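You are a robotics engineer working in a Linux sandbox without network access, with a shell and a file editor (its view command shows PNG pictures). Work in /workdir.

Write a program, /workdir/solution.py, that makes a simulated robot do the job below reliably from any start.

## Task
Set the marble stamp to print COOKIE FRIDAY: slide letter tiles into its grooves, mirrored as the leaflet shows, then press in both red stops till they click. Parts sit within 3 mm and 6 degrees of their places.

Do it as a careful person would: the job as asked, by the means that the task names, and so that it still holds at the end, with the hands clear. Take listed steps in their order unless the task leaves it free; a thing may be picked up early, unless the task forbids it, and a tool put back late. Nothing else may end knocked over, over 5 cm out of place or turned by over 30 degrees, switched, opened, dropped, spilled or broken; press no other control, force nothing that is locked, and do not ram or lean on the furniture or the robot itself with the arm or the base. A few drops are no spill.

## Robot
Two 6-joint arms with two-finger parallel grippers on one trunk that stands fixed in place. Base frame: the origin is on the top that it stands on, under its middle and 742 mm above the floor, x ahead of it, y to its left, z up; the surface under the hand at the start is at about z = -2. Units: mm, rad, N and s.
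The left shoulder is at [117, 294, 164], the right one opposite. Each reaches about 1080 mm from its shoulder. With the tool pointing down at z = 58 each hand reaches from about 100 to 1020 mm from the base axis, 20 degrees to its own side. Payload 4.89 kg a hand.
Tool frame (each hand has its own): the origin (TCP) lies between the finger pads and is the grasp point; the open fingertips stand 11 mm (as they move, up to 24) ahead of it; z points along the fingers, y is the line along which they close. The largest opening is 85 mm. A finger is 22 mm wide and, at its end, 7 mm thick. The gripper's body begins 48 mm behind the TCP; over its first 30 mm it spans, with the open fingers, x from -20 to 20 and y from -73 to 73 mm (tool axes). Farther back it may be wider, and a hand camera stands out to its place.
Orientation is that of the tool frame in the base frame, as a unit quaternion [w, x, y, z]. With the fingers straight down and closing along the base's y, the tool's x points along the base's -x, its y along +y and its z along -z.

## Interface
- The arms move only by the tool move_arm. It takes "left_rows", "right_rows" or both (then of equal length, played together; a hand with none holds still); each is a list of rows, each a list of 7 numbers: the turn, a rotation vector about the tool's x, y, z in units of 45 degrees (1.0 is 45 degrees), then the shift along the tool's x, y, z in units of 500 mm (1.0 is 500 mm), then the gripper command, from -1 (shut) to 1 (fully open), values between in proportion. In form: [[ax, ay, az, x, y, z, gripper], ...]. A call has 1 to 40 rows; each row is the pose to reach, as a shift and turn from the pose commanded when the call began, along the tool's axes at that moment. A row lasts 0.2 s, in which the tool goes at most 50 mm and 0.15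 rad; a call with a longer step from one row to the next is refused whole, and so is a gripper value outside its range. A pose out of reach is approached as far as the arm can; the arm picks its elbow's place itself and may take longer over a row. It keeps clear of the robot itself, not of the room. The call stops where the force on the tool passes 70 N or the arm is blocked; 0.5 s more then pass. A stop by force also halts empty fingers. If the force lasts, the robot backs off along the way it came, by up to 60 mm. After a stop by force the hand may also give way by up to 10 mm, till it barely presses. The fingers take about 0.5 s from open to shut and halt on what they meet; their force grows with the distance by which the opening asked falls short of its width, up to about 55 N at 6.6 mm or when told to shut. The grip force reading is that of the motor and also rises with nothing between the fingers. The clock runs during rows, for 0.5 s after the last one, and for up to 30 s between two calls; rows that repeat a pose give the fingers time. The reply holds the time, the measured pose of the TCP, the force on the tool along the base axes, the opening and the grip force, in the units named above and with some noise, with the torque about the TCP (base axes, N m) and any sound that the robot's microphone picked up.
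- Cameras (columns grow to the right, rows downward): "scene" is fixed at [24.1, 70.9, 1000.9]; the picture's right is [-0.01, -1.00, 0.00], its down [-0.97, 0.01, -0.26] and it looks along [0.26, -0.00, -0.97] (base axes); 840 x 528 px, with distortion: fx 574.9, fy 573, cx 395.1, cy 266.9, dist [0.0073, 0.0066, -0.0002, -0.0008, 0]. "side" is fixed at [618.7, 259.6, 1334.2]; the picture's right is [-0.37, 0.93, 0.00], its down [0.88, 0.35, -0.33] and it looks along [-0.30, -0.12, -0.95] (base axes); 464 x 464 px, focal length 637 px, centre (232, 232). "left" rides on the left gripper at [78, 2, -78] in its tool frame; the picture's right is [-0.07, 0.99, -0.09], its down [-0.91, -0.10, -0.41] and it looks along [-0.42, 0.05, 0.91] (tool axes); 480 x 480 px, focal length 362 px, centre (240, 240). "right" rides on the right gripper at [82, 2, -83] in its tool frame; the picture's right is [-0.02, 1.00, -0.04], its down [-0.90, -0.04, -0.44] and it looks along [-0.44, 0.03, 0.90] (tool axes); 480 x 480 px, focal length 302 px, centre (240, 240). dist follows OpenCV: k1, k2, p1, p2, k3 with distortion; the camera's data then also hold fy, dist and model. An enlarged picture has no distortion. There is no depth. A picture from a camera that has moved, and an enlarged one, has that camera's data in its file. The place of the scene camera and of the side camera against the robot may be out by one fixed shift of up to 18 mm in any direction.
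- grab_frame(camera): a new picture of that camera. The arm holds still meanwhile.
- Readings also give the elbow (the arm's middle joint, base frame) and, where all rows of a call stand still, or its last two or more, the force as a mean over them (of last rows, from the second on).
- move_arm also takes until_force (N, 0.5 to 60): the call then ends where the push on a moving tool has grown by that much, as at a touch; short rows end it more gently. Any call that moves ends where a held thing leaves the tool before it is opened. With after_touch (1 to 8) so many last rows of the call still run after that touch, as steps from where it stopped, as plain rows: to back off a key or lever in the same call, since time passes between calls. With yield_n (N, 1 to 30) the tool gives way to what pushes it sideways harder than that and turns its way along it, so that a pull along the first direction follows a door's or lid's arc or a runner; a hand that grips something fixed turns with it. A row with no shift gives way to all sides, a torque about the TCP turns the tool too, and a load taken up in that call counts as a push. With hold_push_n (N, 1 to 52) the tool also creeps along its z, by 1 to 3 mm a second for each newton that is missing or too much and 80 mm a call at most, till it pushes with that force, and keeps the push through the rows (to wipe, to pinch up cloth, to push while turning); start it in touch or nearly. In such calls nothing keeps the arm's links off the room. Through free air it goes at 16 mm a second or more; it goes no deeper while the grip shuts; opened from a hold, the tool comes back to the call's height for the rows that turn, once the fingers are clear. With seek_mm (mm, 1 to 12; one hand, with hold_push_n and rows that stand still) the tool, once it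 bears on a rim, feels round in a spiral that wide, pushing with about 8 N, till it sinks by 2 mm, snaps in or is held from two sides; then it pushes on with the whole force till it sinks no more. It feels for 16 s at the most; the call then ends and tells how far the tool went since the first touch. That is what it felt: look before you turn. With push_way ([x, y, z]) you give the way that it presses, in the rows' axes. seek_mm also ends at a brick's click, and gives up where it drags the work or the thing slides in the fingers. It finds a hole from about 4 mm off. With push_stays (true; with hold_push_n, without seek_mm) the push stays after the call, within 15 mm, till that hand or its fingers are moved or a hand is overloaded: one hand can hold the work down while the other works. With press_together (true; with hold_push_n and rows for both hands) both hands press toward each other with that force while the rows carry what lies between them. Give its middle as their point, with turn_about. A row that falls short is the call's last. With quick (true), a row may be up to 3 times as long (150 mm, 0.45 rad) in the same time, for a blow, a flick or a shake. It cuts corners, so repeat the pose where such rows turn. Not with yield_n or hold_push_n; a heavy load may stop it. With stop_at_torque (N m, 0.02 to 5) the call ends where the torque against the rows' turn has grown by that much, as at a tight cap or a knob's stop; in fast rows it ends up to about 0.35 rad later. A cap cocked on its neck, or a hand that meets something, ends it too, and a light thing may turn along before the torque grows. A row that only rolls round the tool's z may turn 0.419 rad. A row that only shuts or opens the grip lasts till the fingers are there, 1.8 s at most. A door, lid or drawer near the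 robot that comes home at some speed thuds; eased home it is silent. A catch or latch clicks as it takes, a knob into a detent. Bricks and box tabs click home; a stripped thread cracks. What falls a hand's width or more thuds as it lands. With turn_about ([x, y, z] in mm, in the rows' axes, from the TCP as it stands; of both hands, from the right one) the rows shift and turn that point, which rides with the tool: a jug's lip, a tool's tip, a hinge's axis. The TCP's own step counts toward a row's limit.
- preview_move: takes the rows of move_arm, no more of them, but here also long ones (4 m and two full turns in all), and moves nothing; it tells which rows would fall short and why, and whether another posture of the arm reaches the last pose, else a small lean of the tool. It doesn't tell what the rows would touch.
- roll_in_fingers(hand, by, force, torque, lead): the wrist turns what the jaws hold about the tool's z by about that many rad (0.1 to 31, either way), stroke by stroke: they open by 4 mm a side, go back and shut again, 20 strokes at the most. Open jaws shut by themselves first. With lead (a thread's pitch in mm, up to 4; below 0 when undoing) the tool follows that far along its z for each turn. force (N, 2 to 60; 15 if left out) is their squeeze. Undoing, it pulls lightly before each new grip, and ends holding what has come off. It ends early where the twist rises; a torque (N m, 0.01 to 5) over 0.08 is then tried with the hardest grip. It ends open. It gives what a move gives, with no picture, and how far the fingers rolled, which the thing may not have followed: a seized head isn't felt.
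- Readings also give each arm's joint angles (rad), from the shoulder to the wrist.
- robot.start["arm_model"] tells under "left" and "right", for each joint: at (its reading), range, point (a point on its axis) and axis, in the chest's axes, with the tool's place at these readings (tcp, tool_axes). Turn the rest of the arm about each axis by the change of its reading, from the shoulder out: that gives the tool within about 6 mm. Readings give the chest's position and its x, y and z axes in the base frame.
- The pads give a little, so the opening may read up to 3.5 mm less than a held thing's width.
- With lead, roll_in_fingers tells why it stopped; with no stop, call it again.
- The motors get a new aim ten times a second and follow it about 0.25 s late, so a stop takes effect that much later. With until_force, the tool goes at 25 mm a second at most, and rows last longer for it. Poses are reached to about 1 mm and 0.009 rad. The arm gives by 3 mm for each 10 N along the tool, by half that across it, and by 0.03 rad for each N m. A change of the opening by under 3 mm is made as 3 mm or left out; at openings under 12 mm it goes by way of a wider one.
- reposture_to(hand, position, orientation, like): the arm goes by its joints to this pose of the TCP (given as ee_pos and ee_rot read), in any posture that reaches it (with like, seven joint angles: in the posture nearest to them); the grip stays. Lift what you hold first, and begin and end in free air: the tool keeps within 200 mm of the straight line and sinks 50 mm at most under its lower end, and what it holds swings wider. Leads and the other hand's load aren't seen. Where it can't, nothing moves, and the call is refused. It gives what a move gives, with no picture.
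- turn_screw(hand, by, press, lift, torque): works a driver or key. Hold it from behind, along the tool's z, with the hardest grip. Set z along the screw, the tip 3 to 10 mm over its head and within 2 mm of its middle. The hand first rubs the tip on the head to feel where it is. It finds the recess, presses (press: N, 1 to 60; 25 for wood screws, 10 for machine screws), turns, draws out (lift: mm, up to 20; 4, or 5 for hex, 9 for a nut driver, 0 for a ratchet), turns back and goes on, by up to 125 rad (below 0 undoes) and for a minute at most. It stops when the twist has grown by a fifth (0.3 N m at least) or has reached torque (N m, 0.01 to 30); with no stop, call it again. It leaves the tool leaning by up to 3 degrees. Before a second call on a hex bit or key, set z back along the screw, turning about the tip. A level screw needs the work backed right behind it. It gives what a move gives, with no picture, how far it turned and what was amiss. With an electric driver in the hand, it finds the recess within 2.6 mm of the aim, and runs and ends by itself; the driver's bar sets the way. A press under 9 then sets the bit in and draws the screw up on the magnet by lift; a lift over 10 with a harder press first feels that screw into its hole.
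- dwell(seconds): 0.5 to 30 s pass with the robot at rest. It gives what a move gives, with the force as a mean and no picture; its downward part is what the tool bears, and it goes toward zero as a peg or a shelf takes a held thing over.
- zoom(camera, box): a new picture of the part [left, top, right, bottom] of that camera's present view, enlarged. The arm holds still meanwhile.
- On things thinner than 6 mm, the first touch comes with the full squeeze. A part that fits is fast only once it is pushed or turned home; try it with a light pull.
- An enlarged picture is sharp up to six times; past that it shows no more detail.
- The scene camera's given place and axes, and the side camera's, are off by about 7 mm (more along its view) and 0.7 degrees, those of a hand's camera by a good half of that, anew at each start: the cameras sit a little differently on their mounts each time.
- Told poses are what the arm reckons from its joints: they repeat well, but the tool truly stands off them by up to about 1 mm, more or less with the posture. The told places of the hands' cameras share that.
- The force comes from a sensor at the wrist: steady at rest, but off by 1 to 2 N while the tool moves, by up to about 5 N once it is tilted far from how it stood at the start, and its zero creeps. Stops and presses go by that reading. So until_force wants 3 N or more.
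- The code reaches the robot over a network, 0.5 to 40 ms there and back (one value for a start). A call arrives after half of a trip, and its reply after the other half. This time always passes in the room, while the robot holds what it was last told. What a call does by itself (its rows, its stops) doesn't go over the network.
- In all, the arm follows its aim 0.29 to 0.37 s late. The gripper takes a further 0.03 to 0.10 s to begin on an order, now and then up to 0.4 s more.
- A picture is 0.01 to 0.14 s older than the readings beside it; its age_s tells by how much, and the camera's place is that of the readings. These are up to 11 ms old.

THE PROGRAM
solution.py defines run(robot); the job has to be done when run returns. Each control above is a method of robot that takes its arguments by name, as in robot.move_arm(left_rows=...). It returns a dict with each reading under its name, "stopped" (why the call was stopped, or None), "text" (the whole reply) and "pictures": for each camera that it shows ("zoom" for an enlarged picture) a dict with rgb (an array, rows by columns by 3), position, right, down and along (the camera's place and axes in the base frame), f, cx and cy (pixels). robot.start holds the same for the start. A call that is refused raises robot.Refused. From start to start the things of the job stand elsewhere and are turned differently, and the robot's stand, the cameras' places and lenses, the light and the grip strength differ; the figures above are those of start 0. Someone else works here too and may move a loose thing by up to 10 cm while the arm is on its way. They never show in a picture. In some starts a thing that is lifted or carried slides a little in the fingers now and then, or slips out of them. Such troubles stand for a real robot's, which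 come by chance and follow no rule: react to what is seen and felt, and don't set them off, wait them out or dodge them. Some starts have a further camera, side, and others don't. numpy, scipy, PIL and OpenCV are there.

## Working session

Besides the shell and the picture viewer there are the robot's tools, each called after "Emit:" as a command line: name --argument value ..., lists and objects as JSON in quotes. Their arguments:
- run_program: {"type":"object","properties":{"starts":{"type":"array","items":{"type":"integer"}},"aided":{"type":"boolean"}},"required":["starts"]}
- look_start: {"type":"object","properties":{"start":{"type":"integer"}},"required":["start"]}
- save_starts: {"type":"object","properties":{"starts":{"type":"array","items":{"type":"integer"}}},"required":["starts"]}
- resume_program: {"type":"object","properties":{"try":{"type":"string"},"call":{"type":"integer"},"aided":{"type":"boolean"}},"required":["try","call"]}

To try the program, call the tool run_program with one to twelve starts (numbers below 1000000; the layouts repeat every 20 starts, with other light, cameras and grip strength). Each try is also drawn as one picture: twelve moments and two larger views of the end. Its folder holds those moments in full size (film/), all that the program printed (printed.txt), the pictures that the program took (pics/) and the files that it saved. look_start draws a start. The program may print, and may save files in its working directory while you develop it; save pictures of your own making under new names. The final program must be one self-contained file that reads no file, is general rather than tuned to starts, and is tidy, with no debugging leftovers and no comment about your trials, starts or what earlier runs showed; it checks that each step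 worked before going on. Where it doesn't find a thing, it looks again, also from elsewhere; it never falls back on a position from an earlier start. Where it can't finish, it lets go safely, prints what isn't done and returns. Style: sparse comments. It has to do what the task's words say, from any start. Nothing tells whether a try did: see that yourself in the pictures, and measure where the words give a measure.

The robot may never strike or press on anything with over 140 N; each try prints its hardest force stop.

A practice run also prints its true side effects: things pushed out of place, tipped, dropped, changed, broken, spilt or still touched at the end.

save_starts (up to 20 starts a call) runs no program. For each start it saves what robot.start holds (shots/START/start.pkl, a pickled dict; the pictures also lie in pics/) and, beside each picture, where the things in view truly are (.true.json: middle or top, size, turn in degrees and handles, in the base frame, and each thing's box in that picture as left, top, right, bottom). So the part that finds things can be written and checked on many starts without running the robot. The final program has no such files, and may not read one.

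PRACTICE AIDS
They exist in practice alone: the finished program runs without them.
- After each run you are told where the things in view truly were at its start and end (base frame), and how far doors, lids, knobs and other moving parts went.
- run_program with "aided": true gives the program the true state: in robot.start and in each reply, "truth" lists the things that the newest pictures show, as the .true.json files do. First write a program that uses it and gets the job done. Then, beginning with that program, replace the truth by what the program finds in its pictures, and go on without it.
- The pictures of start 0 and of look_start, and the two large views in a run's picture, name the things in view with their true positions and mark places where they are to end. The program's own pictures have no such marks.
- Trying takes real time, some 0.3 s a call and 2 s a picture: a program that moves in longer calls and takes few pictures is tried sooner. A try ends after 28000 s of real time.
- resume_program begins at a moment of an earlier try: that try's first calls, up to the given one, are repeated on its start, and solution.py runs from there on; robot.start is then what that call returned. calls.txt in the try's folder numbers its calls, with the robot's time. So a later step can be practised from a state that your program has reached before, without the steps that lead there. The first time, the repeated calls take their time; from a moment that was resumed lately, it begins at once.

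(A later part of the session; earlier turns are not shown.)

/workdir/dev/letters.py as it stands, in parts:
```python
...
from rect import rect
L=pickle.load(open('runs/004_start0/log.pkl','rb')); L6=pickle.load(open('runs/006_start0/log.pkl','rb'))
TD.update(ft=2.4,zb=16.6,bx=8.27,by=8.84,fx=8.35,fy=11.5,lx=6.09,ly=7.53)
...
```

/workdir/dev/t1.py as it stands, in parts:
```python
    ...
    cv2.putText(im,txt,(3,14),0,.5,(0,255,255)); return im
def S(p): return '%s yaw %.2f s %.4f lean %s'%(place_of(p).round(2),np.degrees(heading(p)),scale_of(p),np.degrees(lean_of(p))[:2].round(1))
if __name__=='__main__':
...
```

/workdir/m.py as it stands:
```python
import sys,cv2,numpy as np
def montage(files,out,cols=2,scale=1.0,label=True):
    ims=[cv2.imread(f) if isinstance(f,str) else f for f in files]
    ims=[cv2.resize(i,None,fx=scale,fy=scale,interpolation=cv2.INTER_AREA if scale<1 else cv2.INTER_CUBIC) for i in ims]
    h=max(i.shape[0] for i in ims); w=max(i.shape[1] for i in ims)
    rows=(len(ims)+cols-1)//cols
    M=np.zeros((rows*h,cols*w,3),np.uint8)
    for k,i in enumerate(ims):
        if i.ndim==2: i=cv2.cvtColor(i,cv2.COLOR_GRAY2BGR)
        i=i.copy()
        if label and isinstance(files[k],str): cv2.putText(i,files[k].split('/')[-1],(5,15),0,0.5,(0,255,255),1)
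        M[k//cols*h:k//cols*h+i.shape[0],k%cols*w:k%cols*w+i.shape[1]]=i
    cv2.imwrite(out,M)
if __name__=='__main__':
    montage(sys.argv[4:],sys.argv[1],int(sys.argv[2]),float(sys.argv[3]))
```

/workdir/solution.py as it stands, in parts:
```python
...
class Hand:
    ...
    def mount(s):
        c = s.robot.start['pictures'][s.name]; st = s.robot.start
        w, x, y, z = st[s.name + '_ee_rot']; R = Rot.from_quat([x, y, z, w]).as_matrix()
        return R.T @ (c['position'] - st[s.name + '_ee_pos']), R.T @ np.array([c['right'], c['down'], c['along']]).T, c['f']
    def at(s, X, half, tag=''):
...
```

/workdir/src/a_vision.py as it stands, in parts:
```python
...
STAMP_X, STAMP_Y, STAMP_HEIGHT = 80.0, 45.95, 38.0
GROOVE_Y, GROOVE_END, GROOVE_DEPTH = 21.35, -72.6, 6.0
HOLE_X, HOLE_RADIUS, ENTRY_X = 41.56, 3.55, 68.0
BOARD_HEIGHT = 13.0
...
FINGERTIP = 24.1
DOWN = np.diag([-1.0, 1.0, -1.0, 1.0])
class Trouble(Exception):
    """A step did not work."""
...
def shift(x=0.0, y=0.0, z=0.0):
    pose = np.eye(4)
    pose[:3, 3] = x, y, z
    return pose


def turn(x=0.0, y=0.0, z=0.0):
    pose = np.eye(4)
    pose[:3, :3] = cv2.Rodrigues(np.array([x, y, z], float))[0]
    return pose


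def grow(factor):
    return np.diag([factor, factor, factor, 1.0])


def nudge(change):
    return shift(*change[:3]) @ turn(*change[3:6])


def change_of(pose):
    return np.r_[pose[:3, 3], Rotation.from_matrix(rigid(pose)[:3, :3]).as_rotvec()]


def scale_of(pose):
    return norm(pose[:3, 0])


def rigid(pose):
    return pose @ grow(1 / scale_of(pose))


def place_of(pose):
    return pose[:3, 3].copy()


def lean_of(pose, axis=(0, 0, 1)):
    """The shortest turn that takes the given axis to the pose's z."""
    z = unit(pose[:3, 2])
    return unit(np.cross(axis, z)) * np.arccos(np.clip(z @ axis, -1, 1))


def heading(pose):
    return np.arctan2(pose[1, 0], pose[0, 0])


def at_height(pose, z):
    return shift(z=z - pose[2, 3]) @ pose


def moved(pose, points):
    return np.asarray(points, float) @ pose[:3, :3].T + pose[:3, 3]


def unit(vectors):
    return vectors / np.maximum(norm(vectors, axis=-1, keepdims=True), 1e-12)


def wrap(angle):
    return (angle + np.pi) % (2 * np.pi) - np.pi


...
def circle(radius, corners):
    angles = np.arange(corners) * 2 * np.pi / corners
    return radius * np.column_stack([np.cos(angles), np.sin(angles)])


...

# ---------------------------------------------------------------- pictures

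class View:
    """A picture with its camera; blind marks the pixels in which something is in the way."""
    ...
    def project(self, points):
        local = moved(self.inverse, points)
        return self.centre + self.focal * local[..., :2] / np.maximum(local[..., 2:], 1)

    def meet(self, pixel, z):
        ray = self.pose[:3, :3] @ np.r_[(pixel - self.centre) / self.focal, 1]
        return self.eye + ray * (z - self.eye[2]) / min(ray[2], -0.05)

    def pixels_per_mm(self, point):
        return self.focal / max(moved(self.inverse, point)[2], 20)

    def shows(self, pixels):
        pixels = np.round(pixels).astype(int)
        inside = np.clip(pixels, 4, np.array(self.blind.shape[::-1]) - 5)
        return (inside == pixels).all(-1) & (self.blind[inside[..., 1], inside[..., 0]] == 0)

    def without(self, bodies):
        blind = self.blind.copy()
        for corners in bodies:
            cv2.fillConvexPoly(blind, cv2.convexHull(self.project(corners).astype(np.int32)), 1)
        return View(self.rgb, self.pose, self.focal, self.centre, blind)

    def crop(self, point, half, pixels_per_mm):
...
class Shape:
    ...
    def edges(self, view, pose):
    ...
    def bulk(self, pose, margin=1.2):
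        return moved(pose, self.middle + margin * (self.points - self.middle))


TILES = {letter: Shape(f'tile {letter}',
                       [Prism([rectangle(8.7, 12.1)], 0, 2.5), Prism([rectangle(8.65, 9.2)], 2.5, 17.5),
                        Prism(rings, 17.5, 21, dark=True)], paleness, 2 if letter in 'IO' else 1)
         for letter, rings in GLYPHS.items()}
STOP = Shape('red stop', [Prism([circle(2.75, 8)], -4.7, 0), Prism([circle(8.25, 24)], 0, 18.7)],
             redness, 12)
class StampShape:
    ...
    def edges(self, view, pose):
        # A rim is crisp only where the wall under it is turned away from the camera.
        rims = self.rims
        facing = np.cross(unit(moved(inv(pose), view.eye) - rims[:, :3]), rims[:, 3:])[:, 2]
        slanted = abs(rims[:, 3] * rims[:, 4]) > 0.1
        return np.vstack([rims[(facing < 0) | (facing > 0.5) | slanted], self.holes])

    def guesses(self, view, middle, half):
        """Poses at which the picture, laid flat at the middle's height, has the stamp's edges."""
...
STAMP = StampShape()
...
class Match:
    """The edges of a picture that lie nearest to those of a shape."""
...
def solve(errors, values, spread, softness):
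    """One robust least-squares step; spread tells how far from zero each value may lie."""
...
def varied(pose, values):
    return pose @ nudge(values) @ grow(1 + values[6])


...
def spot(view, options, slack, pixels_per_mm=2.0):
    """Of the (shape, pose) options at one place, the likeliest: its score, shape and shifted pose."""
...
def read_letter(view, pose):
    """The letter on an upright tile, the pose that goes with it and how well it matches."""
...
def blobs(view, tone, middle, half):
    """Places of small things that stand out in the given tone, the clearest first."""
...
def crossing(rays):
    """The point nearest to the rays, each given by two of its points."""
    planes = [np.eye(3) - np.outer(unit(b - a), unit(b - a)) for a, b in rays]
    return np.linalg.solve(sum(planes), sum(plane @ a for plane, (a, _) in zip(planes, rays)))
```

```bash
cd /workdir && cat > src/b_hand.py <<'E'

# ---------------------------------------------------------------- hands

def camera_pose(picture):
    pose = shift(*picture['position'])
    pose[:3, :3] = np.column_stack([picture['right'], picture['down'], picture['along']])
    return pose


def finger_bodies(width):
    """Convex covers of the gripper, in the tool frame."""
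    inner = width / 2 - 0.5
    slices = [[(12, inner, inner + 9, FINGERTIP + 0.5), (12, inner, inner + 17, 17),
               (12, inner, inner + 17, -16)],
              [(15, inner, inner + 27, -2), (21, inner - 4, 76, -48)],
              [(22, 0, 76, -46), (40, 0, 76, -75)]]
    return [[(a * x, side * y, z) for x, near, far, z in body for a in (-1, 1) for y in (near, far)]
            for body in slices for side in (-1, 1)]


class Hand:
    # The line of sight used for looking at things: clear of the fingers, in the tool frame.
    SIGHT = unit(np.array([-0.23, 0.0, 1.0]))
    PLUMB = 0.23

    def __init__(self, robot, name, readings):
        self.robot, self.name, self.readings = robot, name, readings
        self.side = 1 if name == 'left' else -1
        self.aim, self.samples = self.pose, 3
        self.opening = min(self.width, 85.0)
        self.mount = inv(self.pose) @ camera_pose(readings['pictures'][name])
        self.camera_error = np.zeros(6)
        arm = readings['arm_model'][name]
        self.base = np.add(readings['chest position'], arm['point'][0])[:2]
        outward = np.subtract(arm['point'][-1], arm['point'][0])
        self.crank = moved(turn(z=-arm['at'][0]), outward)[1]

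    @property
    def pose(self):
        pose = shift(*self.readings[f'{self.name}_ee_pos'])
        pose[:3, :3] = Rotation.from_quat(np.roll(self.readings[f'{self.name}_ee_rot'], -1)).as_matrix()
        return pose

    @property
    def width(self):
        return self.readings[f'{self.name}_width']

    def span(self, point):
        return norm(point[:2] - self.base)

    def bearing(self, point):
        return np.arctan2(*(point[:2] - self.base)[::-1])

    def azimuth(self, pose):
        wrist = moved(pose, (0, 0, -242))
        return self.bearing(wrist) - np.arcsin(np.clip(self.crank / self.span(wrist), -1, 1))

    def coordinates(self, pose):
        """Place, lean and heading; the heading is counted so that the wrist does not wind up."""
        lean, azimuth = lean_of(pose, (0, 0, -1)), self.azimuth(pose)
        yaw = heading(turn(*-lean) @ pose @ DOWN)
        return np.r_[place_of(pose), lean[:2], azimuth + wrap(yaw - azimuth)]

    def path(self, goals, step, turn_step):
        poses, start = [], self.coordinates(self.aim)
        for goal in goals:
            way = self.coordinates(goal) - start
            count = int(max(norm(way[:3]) / step, (norm(way[3:5]) + abs(way[5])) / turn_step)) + 1
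            for at in start + np.arange(1, count + 1)[:, None] / count * way:
                poses.append(shift(*at[:3]) @ turn(*at[3:5]) @ turn(z=at[5]) @ DOWN)
            start = start + way
        return poses

    def rows(self, poses):
        changes = [change_of(inv(self.aim) @ pose) for pose in poses]
        return {f'{self.name}_rows': [np.r_[c[3:] * 4 / np.pi, c[:3] / 500, self.opening / 42.5 - 1].tolist()
                                      for c in changes]}

    def reaches(self, *goals):
        try:
            reply = self.robot.preview_move(**self.rows(self.path(goals, 200, 0.7)))
        except self.robot.Refused:
            return False
        return f'{self.name} hand would fall short' not in reply

    def move(self, *goals, width=None, step=45.0, rest=0, **options):
        """Goes through the goals, perhaps against something; gives the last reply."""
        if width is not None:
            self.opening = float(np.clip(width, 0, 85))
        poses = self.path(goals or [self.aim], step, 0.145)
        poses += poses[-1:] * rest
        while poses:
            turns = [norm(change_of(inv(self.aim) @ pose)[3:]) for pose in poses[:40]]
            count = next((k for k, angle in enumerate(turns) if angle > 2.9), len(turns))
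            reply = self.robot.move_arm(**self.rows(poses[:count]), **options)
            self.readings.update(reply)
            self.aim, poses = poses[count - 1], poses[count:]
            if reply['stopped']:
                self.aim, self.samples = self.pose, 1
                break
        return reply

    def go(self, *goals, **options):
        """Goes through free air."""
        reply = self.move(*goals, **options)
        miss = change_of(inv(self.aim) @ self.pose)
        if reply['stopped'] or norm(miss[:3]) > 8 or norm(miss[3:]) > 0.06:
            self.aim, self.samples = self.pose, 1
            raise Trouble(f'the {self.name} hand did not get there ({reply["stopped"]})')
        # After a stop, the commanded pose is only known as the mean of the readings since.
        self.samples = min(self.samples + 1, 12)
        self.aim = self.aim @ nudge(miss / self.samples)

    def feel(self, *goals, **options):
        """Goes through the goals and gives the force on the tool at rest."""
        reply = self.move(*goals, rest=3, **options)
        if reply['stopped']:
            raise Trouble(f'the {self.name} hand was stopped ({reply["stopped"]})')
        return np.array(reply[f'{self.name}_contact_force'])

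    def rise(self, z):
        if self.aim[2, 3] < z - 2:
            self.go(at_height(self.aim, z))

    def park(self, tuck=0.0):
        swing = shift(*self.base) @ turn(z=-self.side * tuck)
        goal = swing @ shift(385, self.crank, 560 if tuck else 470) @ DOWN
        if norm(place_of(goal) - place_of(self.aim)) > 5:
            self.go(at_height(self.aim, max(self.aim[2, 3], 340)), goal)

    def facing(self, point, yaw, pitch, distance):
        """The tool pose from which the camera sees the point."""
        offset = place_of(self.mount) + distance * self.SIGHT
        return shift(*point) @ turn(z=yaw) @ DOWN @ turn(y=pitch) @ shift(*-offset)

    def look(self, point, half):
        """An enlarged picture of what lies within half of the point."""
        lens = self.robot.start['pictures'][self.name]
        wide = View(lens['rgb'], self.pose @ self.mount @ nudge(self.camera_error), lens['f'],
                    (lens['cx'], lens['cy']))
        size = np.array(wide.blind.shape[::-1])
        radius = int(np.clip(half * wide.pixels_per_mm(point), size.min() / 12, size.min() / 2))
        u, v = np.clip(wide.project(point), radius, size - radius).astype(int).tolist()
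        reply = self.robot.zoom(camera=self.name, box=[u - radius, v - radius, u + radius, v + radius])
        picture = reply['pictures']['zoom']
        view = View(picture['rgb'], camera_pose(picture) @ nudge(self.camera_error), picture['f'],
                    (picture['cx'] - 0.5, picture['cy'] - 0.5))
        return view.without([moved(self.pose, body) for body in finger_bodies(self.width)])

E
cat > src/c_job.py <<'E'

# ---------------------------------------------------------------- the scene

@dataclass(eq=False)
class Part:
    shape: Shape
    pose: np.ndarray

    @property
    def middle(self):
        return moved(self.pose, self.shape.middle)


class Scene:
    """What is known of the stamp and the loose parts, and the ways of finding it out."""

    def __init__(self, hands):
        self.hands = hands
        self.stamp = None
        self.boards, self.loose, self.seated = [], [], []

    @property
    def scale(self):
        return scale_of(self.stamp)

    @property
    def table(self):
        return moved(self.stamp, (0, 0, -STAMP_HEIGHT))[2]

    def make_way(self, hand, tuck=0.0):
        for other in self.hands:
            if other is not hand:
                other.park(tuck)

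    def from_above(self, point, half, distance, sidesteps=(0,), hands=None):
        """Pictures straight down on the point, and the hand that took them."""
        for hand in hands or sorted(self.hands, key=lambda h: h.span(point)):
            over = hand.facing(point, hand.bearing(point), Hand.PLUMB, distance)
            goals = [over @ shift(y=sidestep) for sidestep in sidesteps]
            clear = at_height(hand.aim, max(hand.aim[2, 3], min(over[2, 3], 320)))
            self.make_way(hand)
            if hand.reaches(clear, *goals):
                hand.go(clear, goals[0])
                views = [hand.look(point, half)]
                for goal in goals[1:]:
                    hand.go(goal)
                    views.append(hand.look(point, half))
                return views, hand
        return [], None

    def uncovered(self, view, parts=()):
        return view.without([slot.shape.bulk(self.stamp @ slot.pose) for slot in self.seated]
                            + [part.shape.bulk(part.pose) for part in parts])

    def find_stamp(self):
        for x, y in ((310, 20), (310, 190), (310, -150), (460, 20)):
            middle = np.array([x, y, STAMP_HEIGHT - 4])
            views, hand = self.from_above(middle, 250, 520)
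            for guess in STAMP.guesses(views[0], middle, 250) if views else ():
                view = hand.look(place_of(guess), 110)
                fits = [fit([view], STAMP, guess @ turn(z=flip) @ grow(size), (9, 9, 0, 0, 0, 0.1, 0.05),
                            (3, 2, 1.5, 1), 10) for flip in (0, np.pi) for size in (0.97, 1.03)]
                pose, support = max(fits, key=lambda item: item[1])
                if support > 0.55:
                    self.stamp = pose
                    return
        raise Trouble('the stamp was not found')

    def calibrate(self):
        """Looks at the stamp from all round, for its size and height and the cameras' errors."""
        sightings = []
        quarter = np.pi / 2
        for hand in sorted(self.hands, key=lambda h: norm(h.aim[:2, 3] - self.stamp[:2, 3])):
            self.make_way(hand)
            for yaw, pitch, distance in ((0, 0.1, 360), (quarter, 0, 200), (quarter, 0.6, 210),
                                         (quarter, -0.5, 200), (-quarter, 0, 200), (-quarter, 0.6, 210),
                                         (-quarter, -0.5, 200)):
                goal = hand.facing(place_of(self.stamp), yaw, pitch, distance)
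                if not hand.reaches(goal):
                    continue
                hand.go(goal, width=85)
                view = hand.look(place_of(self.stamp), 105)
                pose, _ = fit([view], STAMP, self.stamp, (9, 9, 0, 0, 0, 0.1, 0.05), (3, 2, 1.5), 18)
                pose, support = fit([view], STAMP, pose, (3, 3, 3, 0.02, 0.02, 0.02, 0), (1.2, 0.8))
                if support > 0.5:
                    told = view.pose @ inv(nudge(hand.camera_error))
                    sightings.append((self.hands.index(hand), told, Match(view, STAMP, pose, 0.8)))
                    self.reconcile(sightings)
            if sum(self.hands[k] is hand for k, _, _ in sightings) < 4:
                raise Trouble('the stamp was not seen well enough')

    def reconcile(self, sightings):
        start = self.stamp

        def errors(values):
            cameras, wobbles = values[7:19].reshape(2, 6), values[19:].reshape(-1, 6)
            return np.concatenate([
                match.errors(match.view.pose @ inv(told @ nudge(cameras[k] + wobble)) @ varied(start, values))
                for (k, told, match), wobble in zip(sightings, wobbles)])

        spread = np.r_[20, 20, 20, 0, 0, 0.2, 0.1, np.tile(np.repeat([4, 0.006], 3), 2),
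                       np.tile(np.repeat([0.3, 0.001], 3), len(sightings))]
        values = np.zeros(len(spread))
        values[7:19] = np.concatenate([hand.camera_error for hand in self.hands])
        for softness in (10, 1, 0.3, 0.2):
            values = solve(errors, values, spread, softness)
        self.stamp = varied(start, values)
        for hand, error in zip(self.hands, values[7:19].reshape(2, 6)):
            hand.camera_error = error

    def find_boards(self):
        for side in (-1, 1):
            middle = np.array([self.stamp[0, 3] - 40, self.stamp[1, 3] + 250 * side, self.table + BOARD_HEIGHT])
            for view in self.from_above(middle, 270, 520)[0]:
                rgb = cv2.GaussianBlur(view.rgb, (0, 0), 2)
                brown = ((rgb[..., 0] > 1.12 * rgb[..., 1:].max(2) + 3) & (view.blind == 0)).astype(np.uint8)
                brown = cv2.morphologyEx(brown, cv2.MORPH_CLOSE, np.ones((15, 15)))
                for outline in cv2.findContours(brown, cv2.RETR_EXTERNAL, cv2.CHAIN_APPROX_SIMPLE)[0]:
                    centre, sides, _ = cv2.minAreaRect(outline)
                    sides = np.array(sides) / view.pixels_per_mm(middle)
                    board = view.meet(np.array(centre), middle[2])
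                    if 100 < sides.min() and sides.max() < 280 and all(norm(board - b) > 100 for b in self.boards):
                        self.boards.append(board)
                        self.survey(board, 120)

    def survey(self, middle, half):
        middle = np.array([*middle[:2], self.table + BOARD_HEIGHT + 10])
        views, _ = self.from_above(middle, half + 15, 420, (-55, 55))
E
cat > src/z_collect.py <<'E'

def run(robot):
    readings = dict(robot.start)
    hands = [Hand(robot, name, readings) for name in ('left', 'right')]
    for hand in hands: hand.rise(340)
    for hand in hands: hand.park()
    scene = Scene(hands)
    scene.find_stamp()
    scene.calibrate()
    print(S(scene.stamp), [h.camera_error.round(4).tolist() for h in hands])
    scene.find_boards()
    print(np.round(scene.boards).tolist())
E
cat > src/y_log.py <<'E'


def S(p): return '%s yaw %.2f s %.4f lean %s' % (place_of(p).round(2), np.degrees(heading(p)), scale_of(p), np.degrees(lean_of(p))[:2].round(1))
import pickle, traceback, sys
_LOG = []; _TXT = []; _CALLS = [0]
def D(*a): _TXT.append('[%d] ' % _CALLS[0] + ' '.join(str(x) for x in a))
def _who(k=2):
    f = sys._getframe(k); o = []
    while f and len(o) < 2:
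        if f.f_code.co_name not in ('<listcomp>', 'move', 'go', 'feel', '<lambda>', '<genexpr>'): o.append(f.f_code.co_name)
        f = f.f_back
    return '<'.join(o)
_look0, _fit0, _move0, _reach0, _run0 = Hand.look, fit, Hand.move, Hand.reaches, run
def _look(self, point, half):
    v = _look0(self, point, half); _CALLS[0] += 1
    _LOG.append(dict(kind='view', rgb=v.rgb.astype(np.uint8), id=id(v.rgb), keep=None, pose=v.pose, f=v.focal, c=v.centre, tool=self.pose, width=self.width, hand=self.name, fix=self.camera_error.copy(), point=np.array(point), half=half, who=_who(), fits=[], call=_CALLS[0]))
    return v
def fit(views, shape, pose, *a, **k):
    r = _fit0(views, shape, pose, *a, **k); ids = []
    for v in views:
        i = next((i for i in range(len(_LOG) - 1, -1, -1) if _LOG[i]['id'] == id(v.rgb) or np.array_equal(_LOG[i]['pose'], v.pose) and abs(_LOG[i]['f'] - v.focal) < 1e-6), None)
        if i is None: i = next(i for i in range(len(_LOG) - 1, -1, -1) if np.array_equal(_LOG[i]['pose'], v.pose))
        _LOG[i]['fits'].append(dict(name=getattr(shape, 'name', 'stamp'), start=pose, pose=r[0], support=r[1], args=(a, k), blind=np.packbits(v.blind), who=_who())); ids.append(i)
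    d = change_of(inv(rigid(pose)) @ rigid(r[0]))
    D('fit', ids, _who(), getattr(shape, 'name', 'stamp'), 'sup %.2f' % r[1], 'd', d[:3].round(2), np.degrees(d[3:]).round(1), '->', place_of(r[0]).round(1), '%.1f' % np.degrees(heading(r[0])))
    return r
def _move(self, *g, **k):
    goal = g[-1] if g else self.aim
    r = _move0(self, *g, **k); d = change_of(inv(rigid(goal)) @ self.pose)
    D('mv', self.name[0], _who(), 't', r['clock'], place_of(goal).round(1), 'e', d[:3].round(2), (d[3:] * 1000).round(0), 'F', r[self.name + '_contact_force'], 'M', r[self.name + '_moment'], 'w', self.width, r['stopped'] or '', r.get('heard', ''))
    return r
class _Robot:
    def __init__(s, r): s.r, s.start, s.Refused = r, r.start, r.Refused
    def __getattr__(s, n):
        def f(**k):
            if n != 'zoom': _CALLS[0] += 1
            try: r = getattr(s.r, n)(**k)
            except s.Refused as e: D('REFUSED', n, e); raise
            if n == 'preview_move' and any('short' in x for x in r): D('short', _who(), r['text'][:300].replace('\n', ' '))
            return r
        return f
Hand.look, Hand.move = _look, _move
def _init(self, *a): Exception.__init__(self, *a); D('TROUBLE', _who(), *a)
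Trouble.__init__ = _init
def run(robot):
    try: _run0(_Robot(robot))
    except Exception: print(traceback.format_exc()[-700:])
    pickle.dump(_LOG, open('log.pkl', 'wb')); open('trace.txt', 'w').write('\n'.join(_TXT) + '\n')
    print('\n'.join([t[:130] for t in _TXT if 'TROUBLE' in t or 'REFUSED' in t][:6]))
E
cat src/a_vision.py src/b_hand.py src/c_job.py src/z_collect.py src/y_log.py > solution.py && python3 -c "import solution"
cat > dev/lg.py <<'E'
import sys,pickle,glob,time; sys.path[:0]=['.','src']
import numpy as np
np.set_printoptions(suppress=True,linewidth=200)
exec(''.join(open(f).read() for f in sorted(glob.glob('src/[a-m]_*.py'))))
from m import montage
def S(p): return '%s yaw %.2f s %.4f lean %s'%(place_of(p).round(2),np.degrees(heading(p)),scale_of(p),np.degrees(lean_of(p))[:2].round(1))
def rundir(n): return glob.glob('runs/%03d_*'%int(n))[0]
def load(n): return pickle.load(open(rundir(n)+'/log.pkl','rb'))
def V(e): return View(e['rgb'],e['pose'],e['f'],e['c']).without([moved(e['tool'],b) for b in finger_bodies(e['width'])])
def SH(n): return STAMP if n=='stamp' else STOP if 'stop' in n else TILES[n[-1]]
def over(v,items,txt=''):
    im=np.clip(v.rgb,0,255).astype(np.uint8)[:,:,::-1].copy()
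    cs,_=cv2.findContours(v.blind,1,1); cv2.drawContours(im,cs,-1,(255,0,255),1)
    for sh,pose in items:
        d=sh.edges(v,pose); q=v.project(moved(pose,d[:,:3]))
        for q in q[v.shows(q)]: cv2.circle(im,tuple(int(a) for a in np.round(q*16)),10,(0,0,255) if sh is not STOP else (0,255,0),-1,cv2.LINE_AA,4)
    cv2.putText(im,txt,(3,16),0,.6,(0,255,255),2); return im
if __name__=='__main__':
    L=load(sys.argv[1]); ims=[]
    idx=eval('np.r_[%s]'%sys.argv[2]) if sys.argv[2][0] in '-0123456789' else [i for i,e in enumerate(L) if sys.argv[2] in e['who']]
    for i in idx:
        if i>=len(L): break
        e=L[i]; F=e['fits']; v=V(e)
        st=[f for f in F if f['name']=='stamp']; F=[f for f in F if f['name']!='stamp']+([max(st,key=lambda f:f['support'])] if st else [])
        if F and F[-1]['blind'].size*8==v.blind.size: v.blind=np.unpackbits(F[-1]['blind']).reshape(v.blind.shape)
        ims.append(over(v,[(SH(f['name']),f['pose']) for f in F],'%d %s %s'%(i%len(L),e['who'][:12],' '.join('%s %.2f'%(f['name'][-1],f['support']) for f in F[-2:]))))
    montage(ims,'v/a.png',int(sys.argv[3]) if len(sys.argv)>3 else 4,float(sys.argv[4]) if len(sys.argv)>4 else .7)
E
```

```text
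(no output)
```

Emit:
run_program --starts '[0]' --aided true

```text
start 0: the program ran to its end; ended at 67 s after 63 calls; force stops 0; side effects: none; picture: runs/009_start0/film.png
truly, at the start (base frame, mm): letter e tile middle [330.0, 310.0, 21.0], turned -54.0 degrees; letter i tile middle [157.0, -238.0, 21.0], turned -11.0 degrees; letter k tile middle [276.0, 277.0, 21.0], turned -33.0 degrees; letter o tile middle [292.0, 324.0, 21.0], turned -6.0 degrees; letter o tile middle [223.0, 278.0, 21.0], turned 172.0 degrees; letter c tile middle [280.0, -274.0, 21.0], turned 71.0 degrees; letter y tile middle [308.0, -139.0, 21.0], turned -47.0 degrees; letter a tile middle [266.0, -146.0, 21.0], turned 105.0 degrees; letter d tile middle [366.0, 335.0, 21.0], turned 178.0 degrees; letter i tile middle [216.0, -272.0, 21.0], turned 104.0 degrees; letter r tile middle [291.0, 368.0, 21.0], turned -44.0 degrees; letter f tile middle [244.0, -216.0, 21.0], turned -131.0 degrees; red stop middle [241.0, 318.0, 18.0], turned -83.0 degrees; red stop middle [189.0, -195.0, 18.0], turned -103.0 degrees; cookie stamp leaflet middle [592.0, 115.0, 124.0], turned -108.0 degrees; marble cookie stamp middle [341.0, 56.0, 16.0], turned -95.0 degrees
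truly, at the end (base frame, mm): letter e tile middle [330.0, 310.0, 21.0], turned -54.0 degrees; letter i tile middle [157.0, -238.0, 21.0], turned -11.0 degrees; letter k tile middle [276.0, 277.0, 21.0], turned -33.0 degrees; letter o tile middle [292.0, 324.0, 21.0], turned -6.0 degrees; letter o tile middle [223.0, 278.0, 21.0], turned 172.0 degrees; letter c tile middle [280.0, -274.0, 21.0], turned 71.0 degrees; letter y tile middle [308.0, -139.0, 21.0], turned -47.0 degrees; letter a tile middle [266.0, -146.0, 21.0], turned 105.0 degrees; letter d tile middle [366.0, 335.0, 21.0], turned 178.0 degrees; letter i tile middle [216.0, -272.0, 21.0], turned 104.0 degrees; letter r tile middle [291.0, 368.0, 21.0], turned -44.0 degrees; letter f tile middle [244.0, -216.0, 21.0], turned -131.0 degrees; red stop middle [241.0, 318.0, 18.0], turned -83.0 degrees; red stop middle [189.0, -195.0, 18.0], turned -103.0 degrees; letter t tile middle [337.0, 245.0, 21.0], turned -101.0 degrees; first letter board middle [294.0, 308.0, 5.0], turned -101.0 degrees
[340.31  56.46  33.31] yaw -94.97 s 0.9580 lean [0. 0.] [[2.0767, 1.4437, -4.1324, 0.0052, 0.0047, -0.0004], [3.0237, 0.7822, -5.9407, -0.0044, -0.0026, 0.0003]]
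[[237.0, -206.0, 10.0], [291.0, 308.0, 10.0]]
```

```bash
cd /workdir && export OMP_NUM_THREADS=1 && python3 dev/lg.py 9 0:24 6 0.5 && grep -E "short|mv" runs/009_start0/trace.txt | cut -c1-170 | head -14
```

```text
[1] mv l rise<run t 0.9 [449.1 447.5 340. ] e [ 0.   0.1 -0. ] [0. 0. 0.] F [-0.1, -0.2, -0.3] M [0.01, -0.03, -0.02] w 85.3  
[2] mv r rise<run t 2.0 [558.5 -52.7 340. ] e [0.  0.1 0. ] [ 0. -2. -0.] F [-0.1, 0.1, -0.9] M [-0.01, -0.01, 0.0] w 85.3  
[3] mv l park<run t 3.9 [444.9 604.7 470. ] e [ 0.1   0.34 -0.1 ] [ 2. -2.  0.] F [-0.1, -0.1, 0.2] M [0.04, -0.02, -0.01] w 85.3  
[4] mv r park<run t 6.2 [ 444.9 -286.   470. ] e [ 0.4   0.27 -0.4 ] [-6. -2.  0.] F [-0.1, -0.4, -0.3] M [0.05, 0.0, -0.01] w 85.3  
[6] mv l from_above<find_stamp t 10.2 [340.4 -32.1 460.9] e [ 0.17 -0.46  0.83] [-5.  2.  0.] F [0.1, -0.1, 0.1] M [0.02, -0.01, -0.02] w 85.3  
[10] mv l calibrate<run t 17.3 [361.1  50.4 306.3] e [0.13 0.07 0.46] [2. 2. 2.] F [-0.1, 0.0, 0.0] M [0.01, -0.02, -0.01] w 85.3  
[13] mv l calibrate<run t 20.4 [341.7  85.4 151.9] e [-0.11  0.32  0.44] [-1.  1.  3.] F [-0.1, -0.4, 0.6] M [0.06, -0.03, 0.0] w 85.3  
[16] mv l calibrate<run t 22.2 [340.7 153.9 116.6] e [0.06 0.04 0.09] [-3. -3. -1.] F [0.3, -0.4, 1.2] M [0.19, 0.11, -0.01] w 85.3  
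[19] mv l calibrate<run t 24.6 [341.7  28.1 151.9] e [0.07 0.49 0.26] [ 3. -2. -4.] F [0.6, -0.1, 0.3] M [-0.01, -0.01, -0.01] w 85.3  
[21] short reaches<calibrate left hand would fall short: row 6 (row 6: joint 6 at its end (1 is at the shoulder); short by 2.0 mm and 2.443 rad; another posture of the ar
[22] short reaches<calibrate left hand would fall short: row 5 (row 5: joint 6 at its end (1 is at the shoulder); short by 8.0 mm and 2.635 rad; another posture of the ar
[23] short reaches<calibrate left hand would fall short: row 6 (row 6: joint 6 at its end (1 is at the shoulder); short by 2.0 mm and 2.112 rad; another posture of the ar
[24] mv l park<make_way t 29.4 [444.9 604.7 470. ] e [0.7  0.24 0.2 ] [-2. -4.  2.] F [0.2, -0.5, 0.1] M [0.07, 0.01, 0.0] w 85.3  
[26] mv r calibrate<run t 31.9 [368.4  54.  300.4] e [ 0.27 -0.14  0.25] [6. 0. 0.] F [0.1, -0.5, 0.6] M [0.08, -0.03, -0.01] w 85.3  
```

View /workdir/v/a.png

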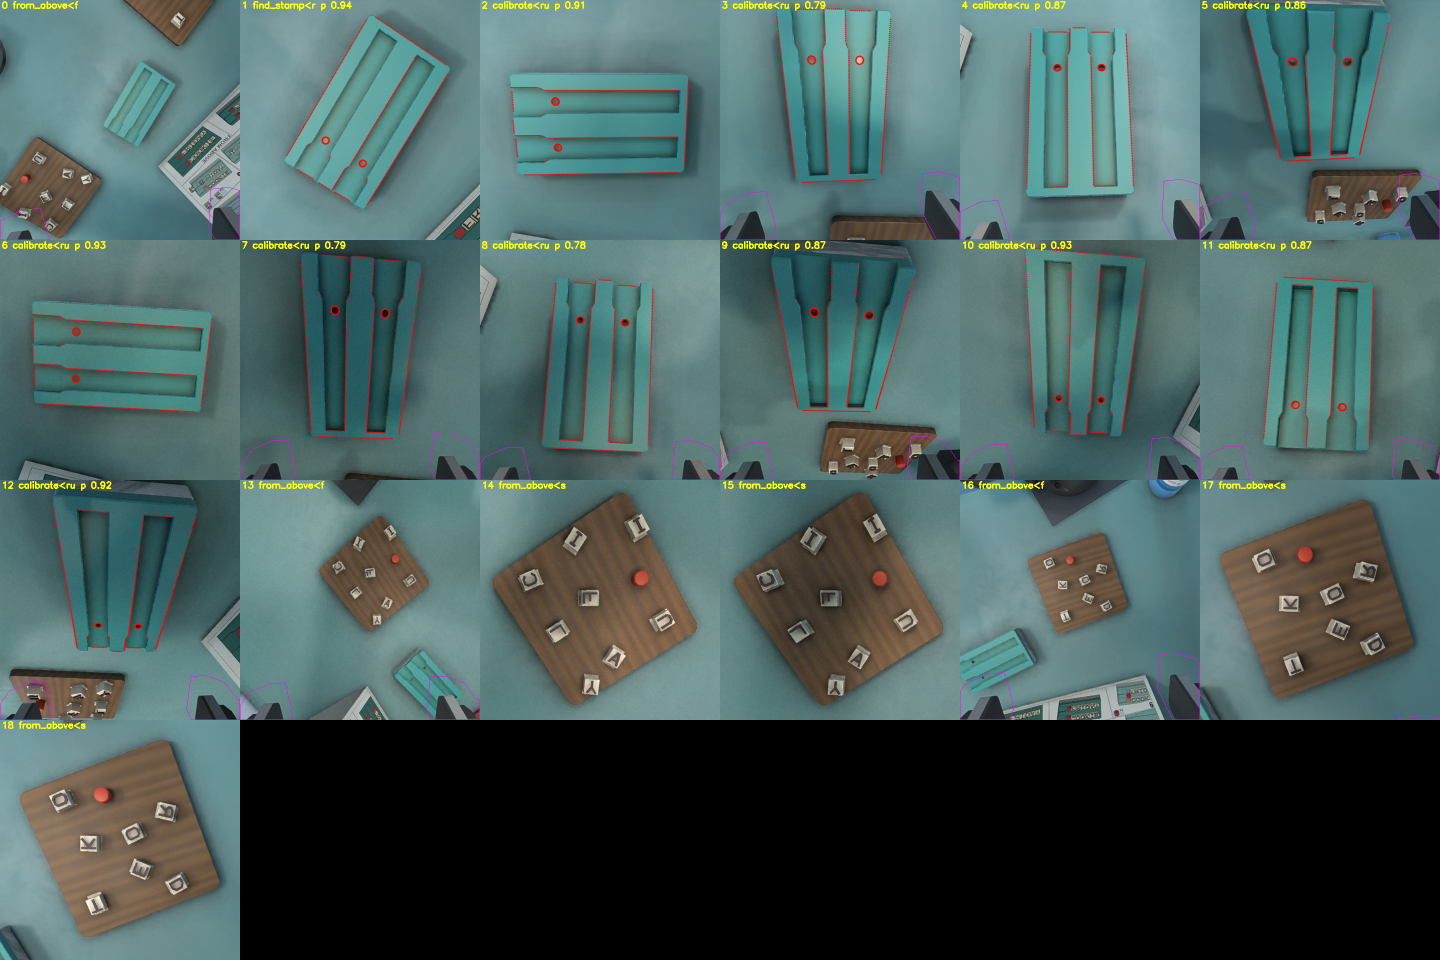

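```bash
cd /workdir && python3 - <<'E'
import re
p='src/b_hand.py'; s=open(p).read()
s=s.replace("moved(turn(z=-arm['at'][0]), outward)[1]","moved(turn(z=-arm['at'][0] * arm['axis'][0][2]), outward)[1]")
open(p,'w').write(s)
p='src/c_job.py'; s=open(p).read()
i=s.index("    def survey(")
s=s[:i]+'''    def survey(self, middle, half):
        middle = np.array([*middle[:2], self.table + BOARD_HEIGHT + 10])
        views, _ = self.from_above(middle, half + 15, 420, (-55, 55))
        if views:
            self.note(views, middle, half)

    def note(self, views, middle, half):
        self.loose = [part for part in self.loose if norm((part.middle - middle)[:2]) > half - 10]
        for shapes in (list(TILES.values()), [STOP]):
            for place in blobs(views[0], shapes[0].tone, middle, half):
                part = self.identify(views, shapes, place)
                if part:
                    self.loose = [p for p in self.loose if norm(p.middle - part.middle) > 12] + [part]

    def identify(self, views, shapes, place):
        options = [(shape, shift(*place) @ turn(z=yaw) @ grow(self.scale) @ shift(*-shape.middle))
                   for shape in shapes for yaw in np.radians(np.arange(0, 360 / shape.symmetry, 15))]
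        score, shape, pose = spot(views[0], options, 7, 1.5)
        s0 = score
        if score < 0.55:
            return None
        s1, _, other = spot(views[1], [(shape, pose)], 10)
        rays = [(view.eye, moved(p, shape.middle)) for view, p in zip(views, (pose, other))]
        pose = shift(*(crossing(rays) - rays[0][1])) @ pose
        close = [view.crop(moved(pose, shape.middle), 24, 4) for view in views]
        try:
            pose, support = fit(close, shape, pose, (2, 2, 4, 0, 0, 0.15, 0), (1.5, 1.5, 1.0, 0.8))
        except Trouble:
            return None
        if shape is not STOP:
            score, shape, pose = read_letter(views[0], pose)
        D('id', shape.name, '%.2f %.2f sup %.2f read %.2f' % (s0, s1, support, score), S(pose)[:36], round(pose[2, 3] - self.table, 1))
        return Part(shape, pose) if support > 0.5 and score > 0.6 else None
'''
open(p,'w').write(s)
p='src/z_collect.py'; s=open(p).read()
s=s.replace("    print(S(scene.stamp), [h.camera_error.round(4).tolist() for h in hands])\n","""    print(S(scene.stamp)[:48], [h.camera_error[:3].round(1).tolist() for h in hands])
    for hand in hands[::-1]:
        scene.make_way(hand)
        top = rigid(scene.stamp) @ shift(40, 0, FINGERTIP) @ turn(z=np.pi * (hand.side < 0)) @ DOWN
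        hand.go(shift(z=100) @ top, shift(z=10) @ top, width=0)
        f0 = hand.feel(shift(z=4) @ top)
        f1 = hand.feel(shift(z=-2.5) @ top, step=2)
        print(hand.name, 'touch %.2f' % (hand.pose[2, 3] - top[2, 3]), (f1 - f0).round(1))
        hand.go(shift(z=100) @ top, width=85)
""").replace("    print(np.round(scene.boards).tolist())\n","    print(''.join(sorted(p.shape.name[-1] for p in scene.loose)), [round(float(np.median([p.pose[2, 3] - scene.table for p in scene.loose if norm(p.middle - b) < 130])), 1) for b in scene.boards])\n")
open(p,'w').write(s)
E
cat > dev/t2.py <<'E'
import sys; sys.path.insert(0,'dev')
import lg; from lg import *
lg.D=print
L=load(sys.argv[1]); sc=Scene([]); sc.stamp=shift(340.3,56.5,33.3)@turn(z=-1.657)@grow(.958)
E=[e for e in L if 'survey' in e['who']]
for a,b in zip(E[::2],E[1::2]):
    t=time.time(); sc.note([V(a),V(b)],a['point'],120); print(time.time()-t)
E
OMP_NUM_THREADS=1 python3 dev/t2.py 9
```

```text
id tile Y 0.88 0.88 sup 0.89 read 0.96 [ 308.11 -137.93    9.94] yaw -47.46 13.0
id tile L 0.87 0.85 sup 0.84 read 0.91 [ 295.08 -211.23   10.26] yaw -99.23 13.4
id tile I 0.92 0.89 sup 0.78 read 0.97 [ 215.67 -271.45    9.23] yaw 104.05 12.3
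id tile U 0.83 0.85 sup 0.71 read 0.95 [ 196.78 -140.31    9.01] yaw -99.36 12.1
id tile C 0.86 0.86 sup 0.59 read 0.91 [ 280.43 -272.91    9.51] yaw 70.90  12.6
id tile I 0.82 0.87 sup 0.86 read 0.95 [ 156.51 -237.46    9.8 ] yaw 169.25 12.9
id tile A 0.90 0.92 sup 0.72 read 0.95 [ 265.89 -145.13    9.92] yaw 105.49 13.0
id tile F 0.82 0.83 sup 0.61 read 0.85 [ 244.12 -215.34   10.08] yaw -131.4 13.2
id red stop 0.98 0.98 sup 0.62 read 0.98 [ 188.32 -194.01    9.68] yaw -4.16  12.8
1.824854850769043
id tile T 0.90 0.85 sup 0.87 read 0.94 [337.22 244.71  10.25] yaw -100.31 s 13.4
id tile R 0.89 0.81 sup 0.81 read 0.89 [290.57 367.92  10.04] yaw -43.84 s  13.1
id tile O 0.85 0.74 sup 0.91 read 0.92 [291.9  323.94  10.29] yaw -5.79 s 0 13.4
id tile D 0.88 0.81 sup 0.88 read 0.92 [365.44 335.57   9.84] yaw 177.76 s  12.9
id tile K 0.85 0.72 sup 0.88 read 0.92 [276.1  276.9    9.58] yaw -33.02 s  12.7
id tile O 0.76 0.60 sup 0.88 read 0.90 [222.77 277.24   9.41] yaw -7.62 s 0 12.5
id tile E 0.81 0.68 sup 0.80 read 0.88 [329.8  309.48   9.86] yaw -54.44 s  13.0
id red stop 0.98 0.97 sup 0.25 read 0.98 [240.61 317.7    9.43] yaw -8.99 s 0 12.5
1.6477549076080322
```

```bash
cd /workdir && cat src/a_vision.py src/b_hand.py src/c_job.py src/z_collect.py src/y_log.py > solution.py && cat > dev/t3.py <<'E'
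import sys; sys.path.insert(0,'dev')
import lg; from lg import *
L=pickle.load(open('runs/006_start0/log.pkl','rb')); fix=np.array([2.68,1.57,-5.7,-.0015,-.0009,.0026]); s=.9556
def W(e):
    p=e['pic']; T=shift(*e['p']); T[:3,:3]=e['R']
    return View(p['rgb'],camera_pose(p)@nudge(fix),p['f'],(p['cx']-.5,p['cy']-.5)).without([moved(T,b) for b in finger_bodies(e['w'])]),T
ims=[]
def go(i,sh,pose,spread,slack=3,res=10):
    v,T=W(L[i]); c=v.crop(moved(pose,sh.middle),24,res) if sh is not STAMP else v
    t=time.time(); p,sup=fit([c],sh,pose,spread,slack=slack); print(i,L[i]['tag'],S(p),round(sup,2),change_of(inv(rigid(pose))@rigid(p)).round(2),round(time.time()-t,2), read_letter(v,p)[0] if sh in TILES.values() else '')
    ims.append(over(c,[(sh,p)],str(i))); return p,T
E=TILES['E']; H=(.6,.6,.6,.01,.03,.01,0)
p,T=go(0,E,shift(330,310,11)@turn(z=-.94)@grow(s),(3,3,3,0,0,.1,0))
p,T=go(1,E,p,H); g=inv(T)@p
for i in (2,7,8): go(i,E,W(L[i])[1]@g,H)
st=shift(340.47,56.73,34.1)@turn(z=np.radians(-95.12))@grow(s)
go(7,STAMP,st,(3,3,0,0,0,.05,0)); go(16,STAMP,st,(3,3,0,0,0,.05,0))
p,T=go(10,STOP,shift(241,318,11)@grow(s),(3,3,3,0,0,0,0))
g=inv(shift(*L[10]['p'][:2],43.4)@shift(*-T[:3,3])@T)@at_height(p,11.1)
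for i in (11,16): go(i,STOP,W(L[i])[1]@g,(.6,.6,.6,.02,.02,0,0))
go(18,STOP,st@shift(HOLE_X,-GROOVE_Y,-6),(3,3,3,0,0,0,0))
e=load(9)[17]; v=V(e); p=shift(240.61,317.7,9.43)@grow(.958); ims.append(over(v.crop(place_of(p),24,10),[(STOP,p)]))
montage(ims,'v/a.png',4,.75)
E
OMP_NUM_THREADS=1 python3 dev/t3.py
```

```text
0 hover e [329.59 310.05  12.04] yaw -54.11 s 0.9556 lean [0. 0.] 0.98 [-0.28 -0.3   1.04  0.    0.   -0.  ] 0.07 0.8043187
1 grip e [329.83 310.13  12.18] yaw -54.19 s 0.9556 lean [-1.1 -1. ] 0.98 [ 0.08  0.24  0.14  0.   -0.03 -0.  ] 0.06 0.8122427
2 held e [329.66 310.14  52.53] yaw -54.22 s 0.9556 lean [-1.5 -1.6] 0.95 [-0.13 -0.18  0.05  0.   -0.01 -0.  ] 0.06 0.82049215
7 mouth [355.04  -9.69  37.4 ] yaw -95.28 s 0.9556 lean [-1.7 -0.2] 0.95 [ 0.13  0.05  0.32 -0.   -0.    0.  ] 0.06 0.7783262
8 in [354.6   -9.69  29.26] yaw -95.19 s 0.9556 lean [-2.  -0.1] 0.96 [-0.16 -0.12  0.09 -0.   -0.01  0.  ] 0.06 0.7589432
7 mouth [340.66  56.26  34.1 ] yaw -95.17 s 0.9556 lean [0. 0.] 0.94 [ 0.45  0.23  0.    0.    0.   -0.  ] 0.04 
16 hole [340.36  56.97  34.1 ] yaw -95.43 s 0.9556 lean [0. 0.] 0.66 [-0.23 -0.13  0.    0.    0.   -0.01] 0.04 
10 hover s [241.23 317.19  13.42] yaw 0.00 s 0.9556 lean [0. 0.] 0.93 [ 0.23 -0.81  2.42  0.    0.    0.  ] 0.05 
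11 held s [240.93 317.46  57.62] yaw 0.00 s 0.9556 lean [-0.2 -0.7] 0.68 [-0.56  0.92  0.62 -0.   -0.01  0.  ] 0.05 
16 hole [317.19  18.97  36.77] yaw -24.89 s 0.9556 lean [-0.  -0.2] 0.78 [-0.92  0.89  0.67 -0.   -0.01  0.  ] 0.05 
18 after s [315.98  17.56  30.33] yaw -95.12 s 0.9556 lean [0. 0.] 0.93 [ 1.48 -0.5   1.96  0.    0.    0.  ] 0.05 
```

View /workdir/v/a.png

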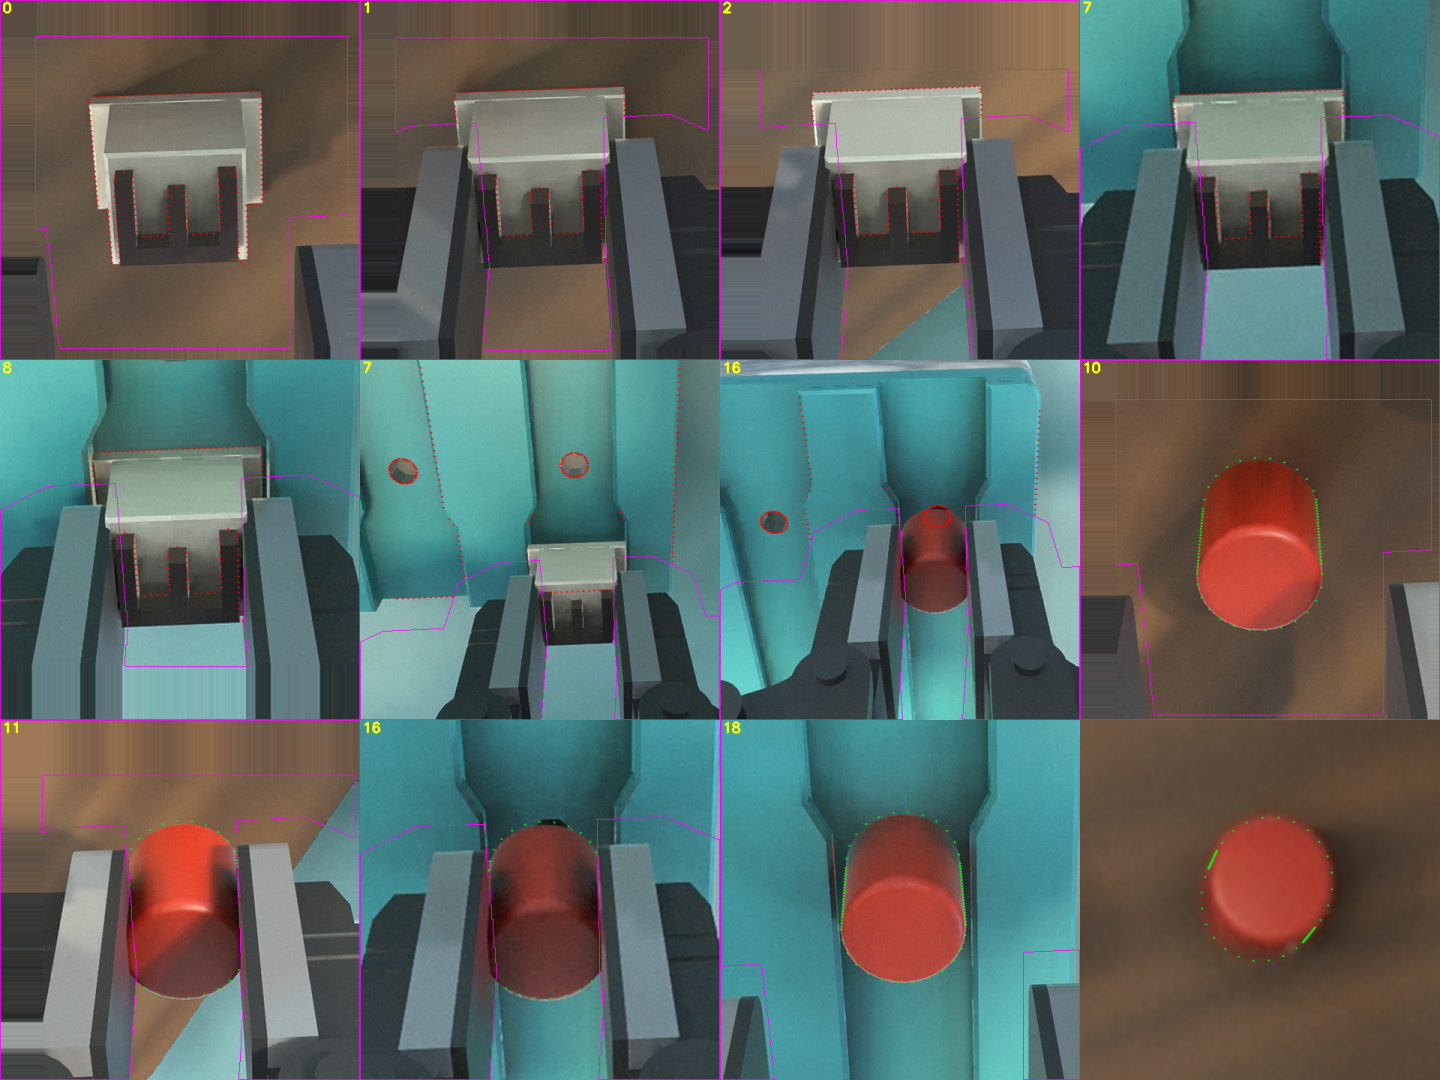

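```bash
cd /workdir && cat >> dev/t3.py <<'E'
ims=[]
p,T=go(0,E,shift(330,310,11.1)@turn(z=-.94)@grow(s),(3,3,0,0,0,.1,0)); P=[(0,p)]
p,T=go(1,E,p,(3,3,0,0,0,.1,0)); g=inv(T)@p; P+=[(i,W(L[i])[1]@g) for i in (1,2,8)]
ims=[over(W(L[i])[0].crop(moved(p,E.middle),16,18),[(E,p)],str(i)) for i,p in P]
montage(ims,'v/a.png',2,1)
E
OMP_NUM_THREADS=1 python3 dev/t3.py | tail -2
```

```text
0 hover e [329.83 309.66  11.1 ] yaw -54.13 s 0.9556 lean [0. 0.] 0.98 [ 0.18 -0.34  0.    0.    0.   -0.  ] 0.06 0.81497353
1 grip e [330.07 309.69  11.1 ] yaw -54.17 s 0.9556 lean [0. 0.] 0.98 [ 0.11  0.21  0.    0.    0.   -0.  ] 0.06 0.8197554
```

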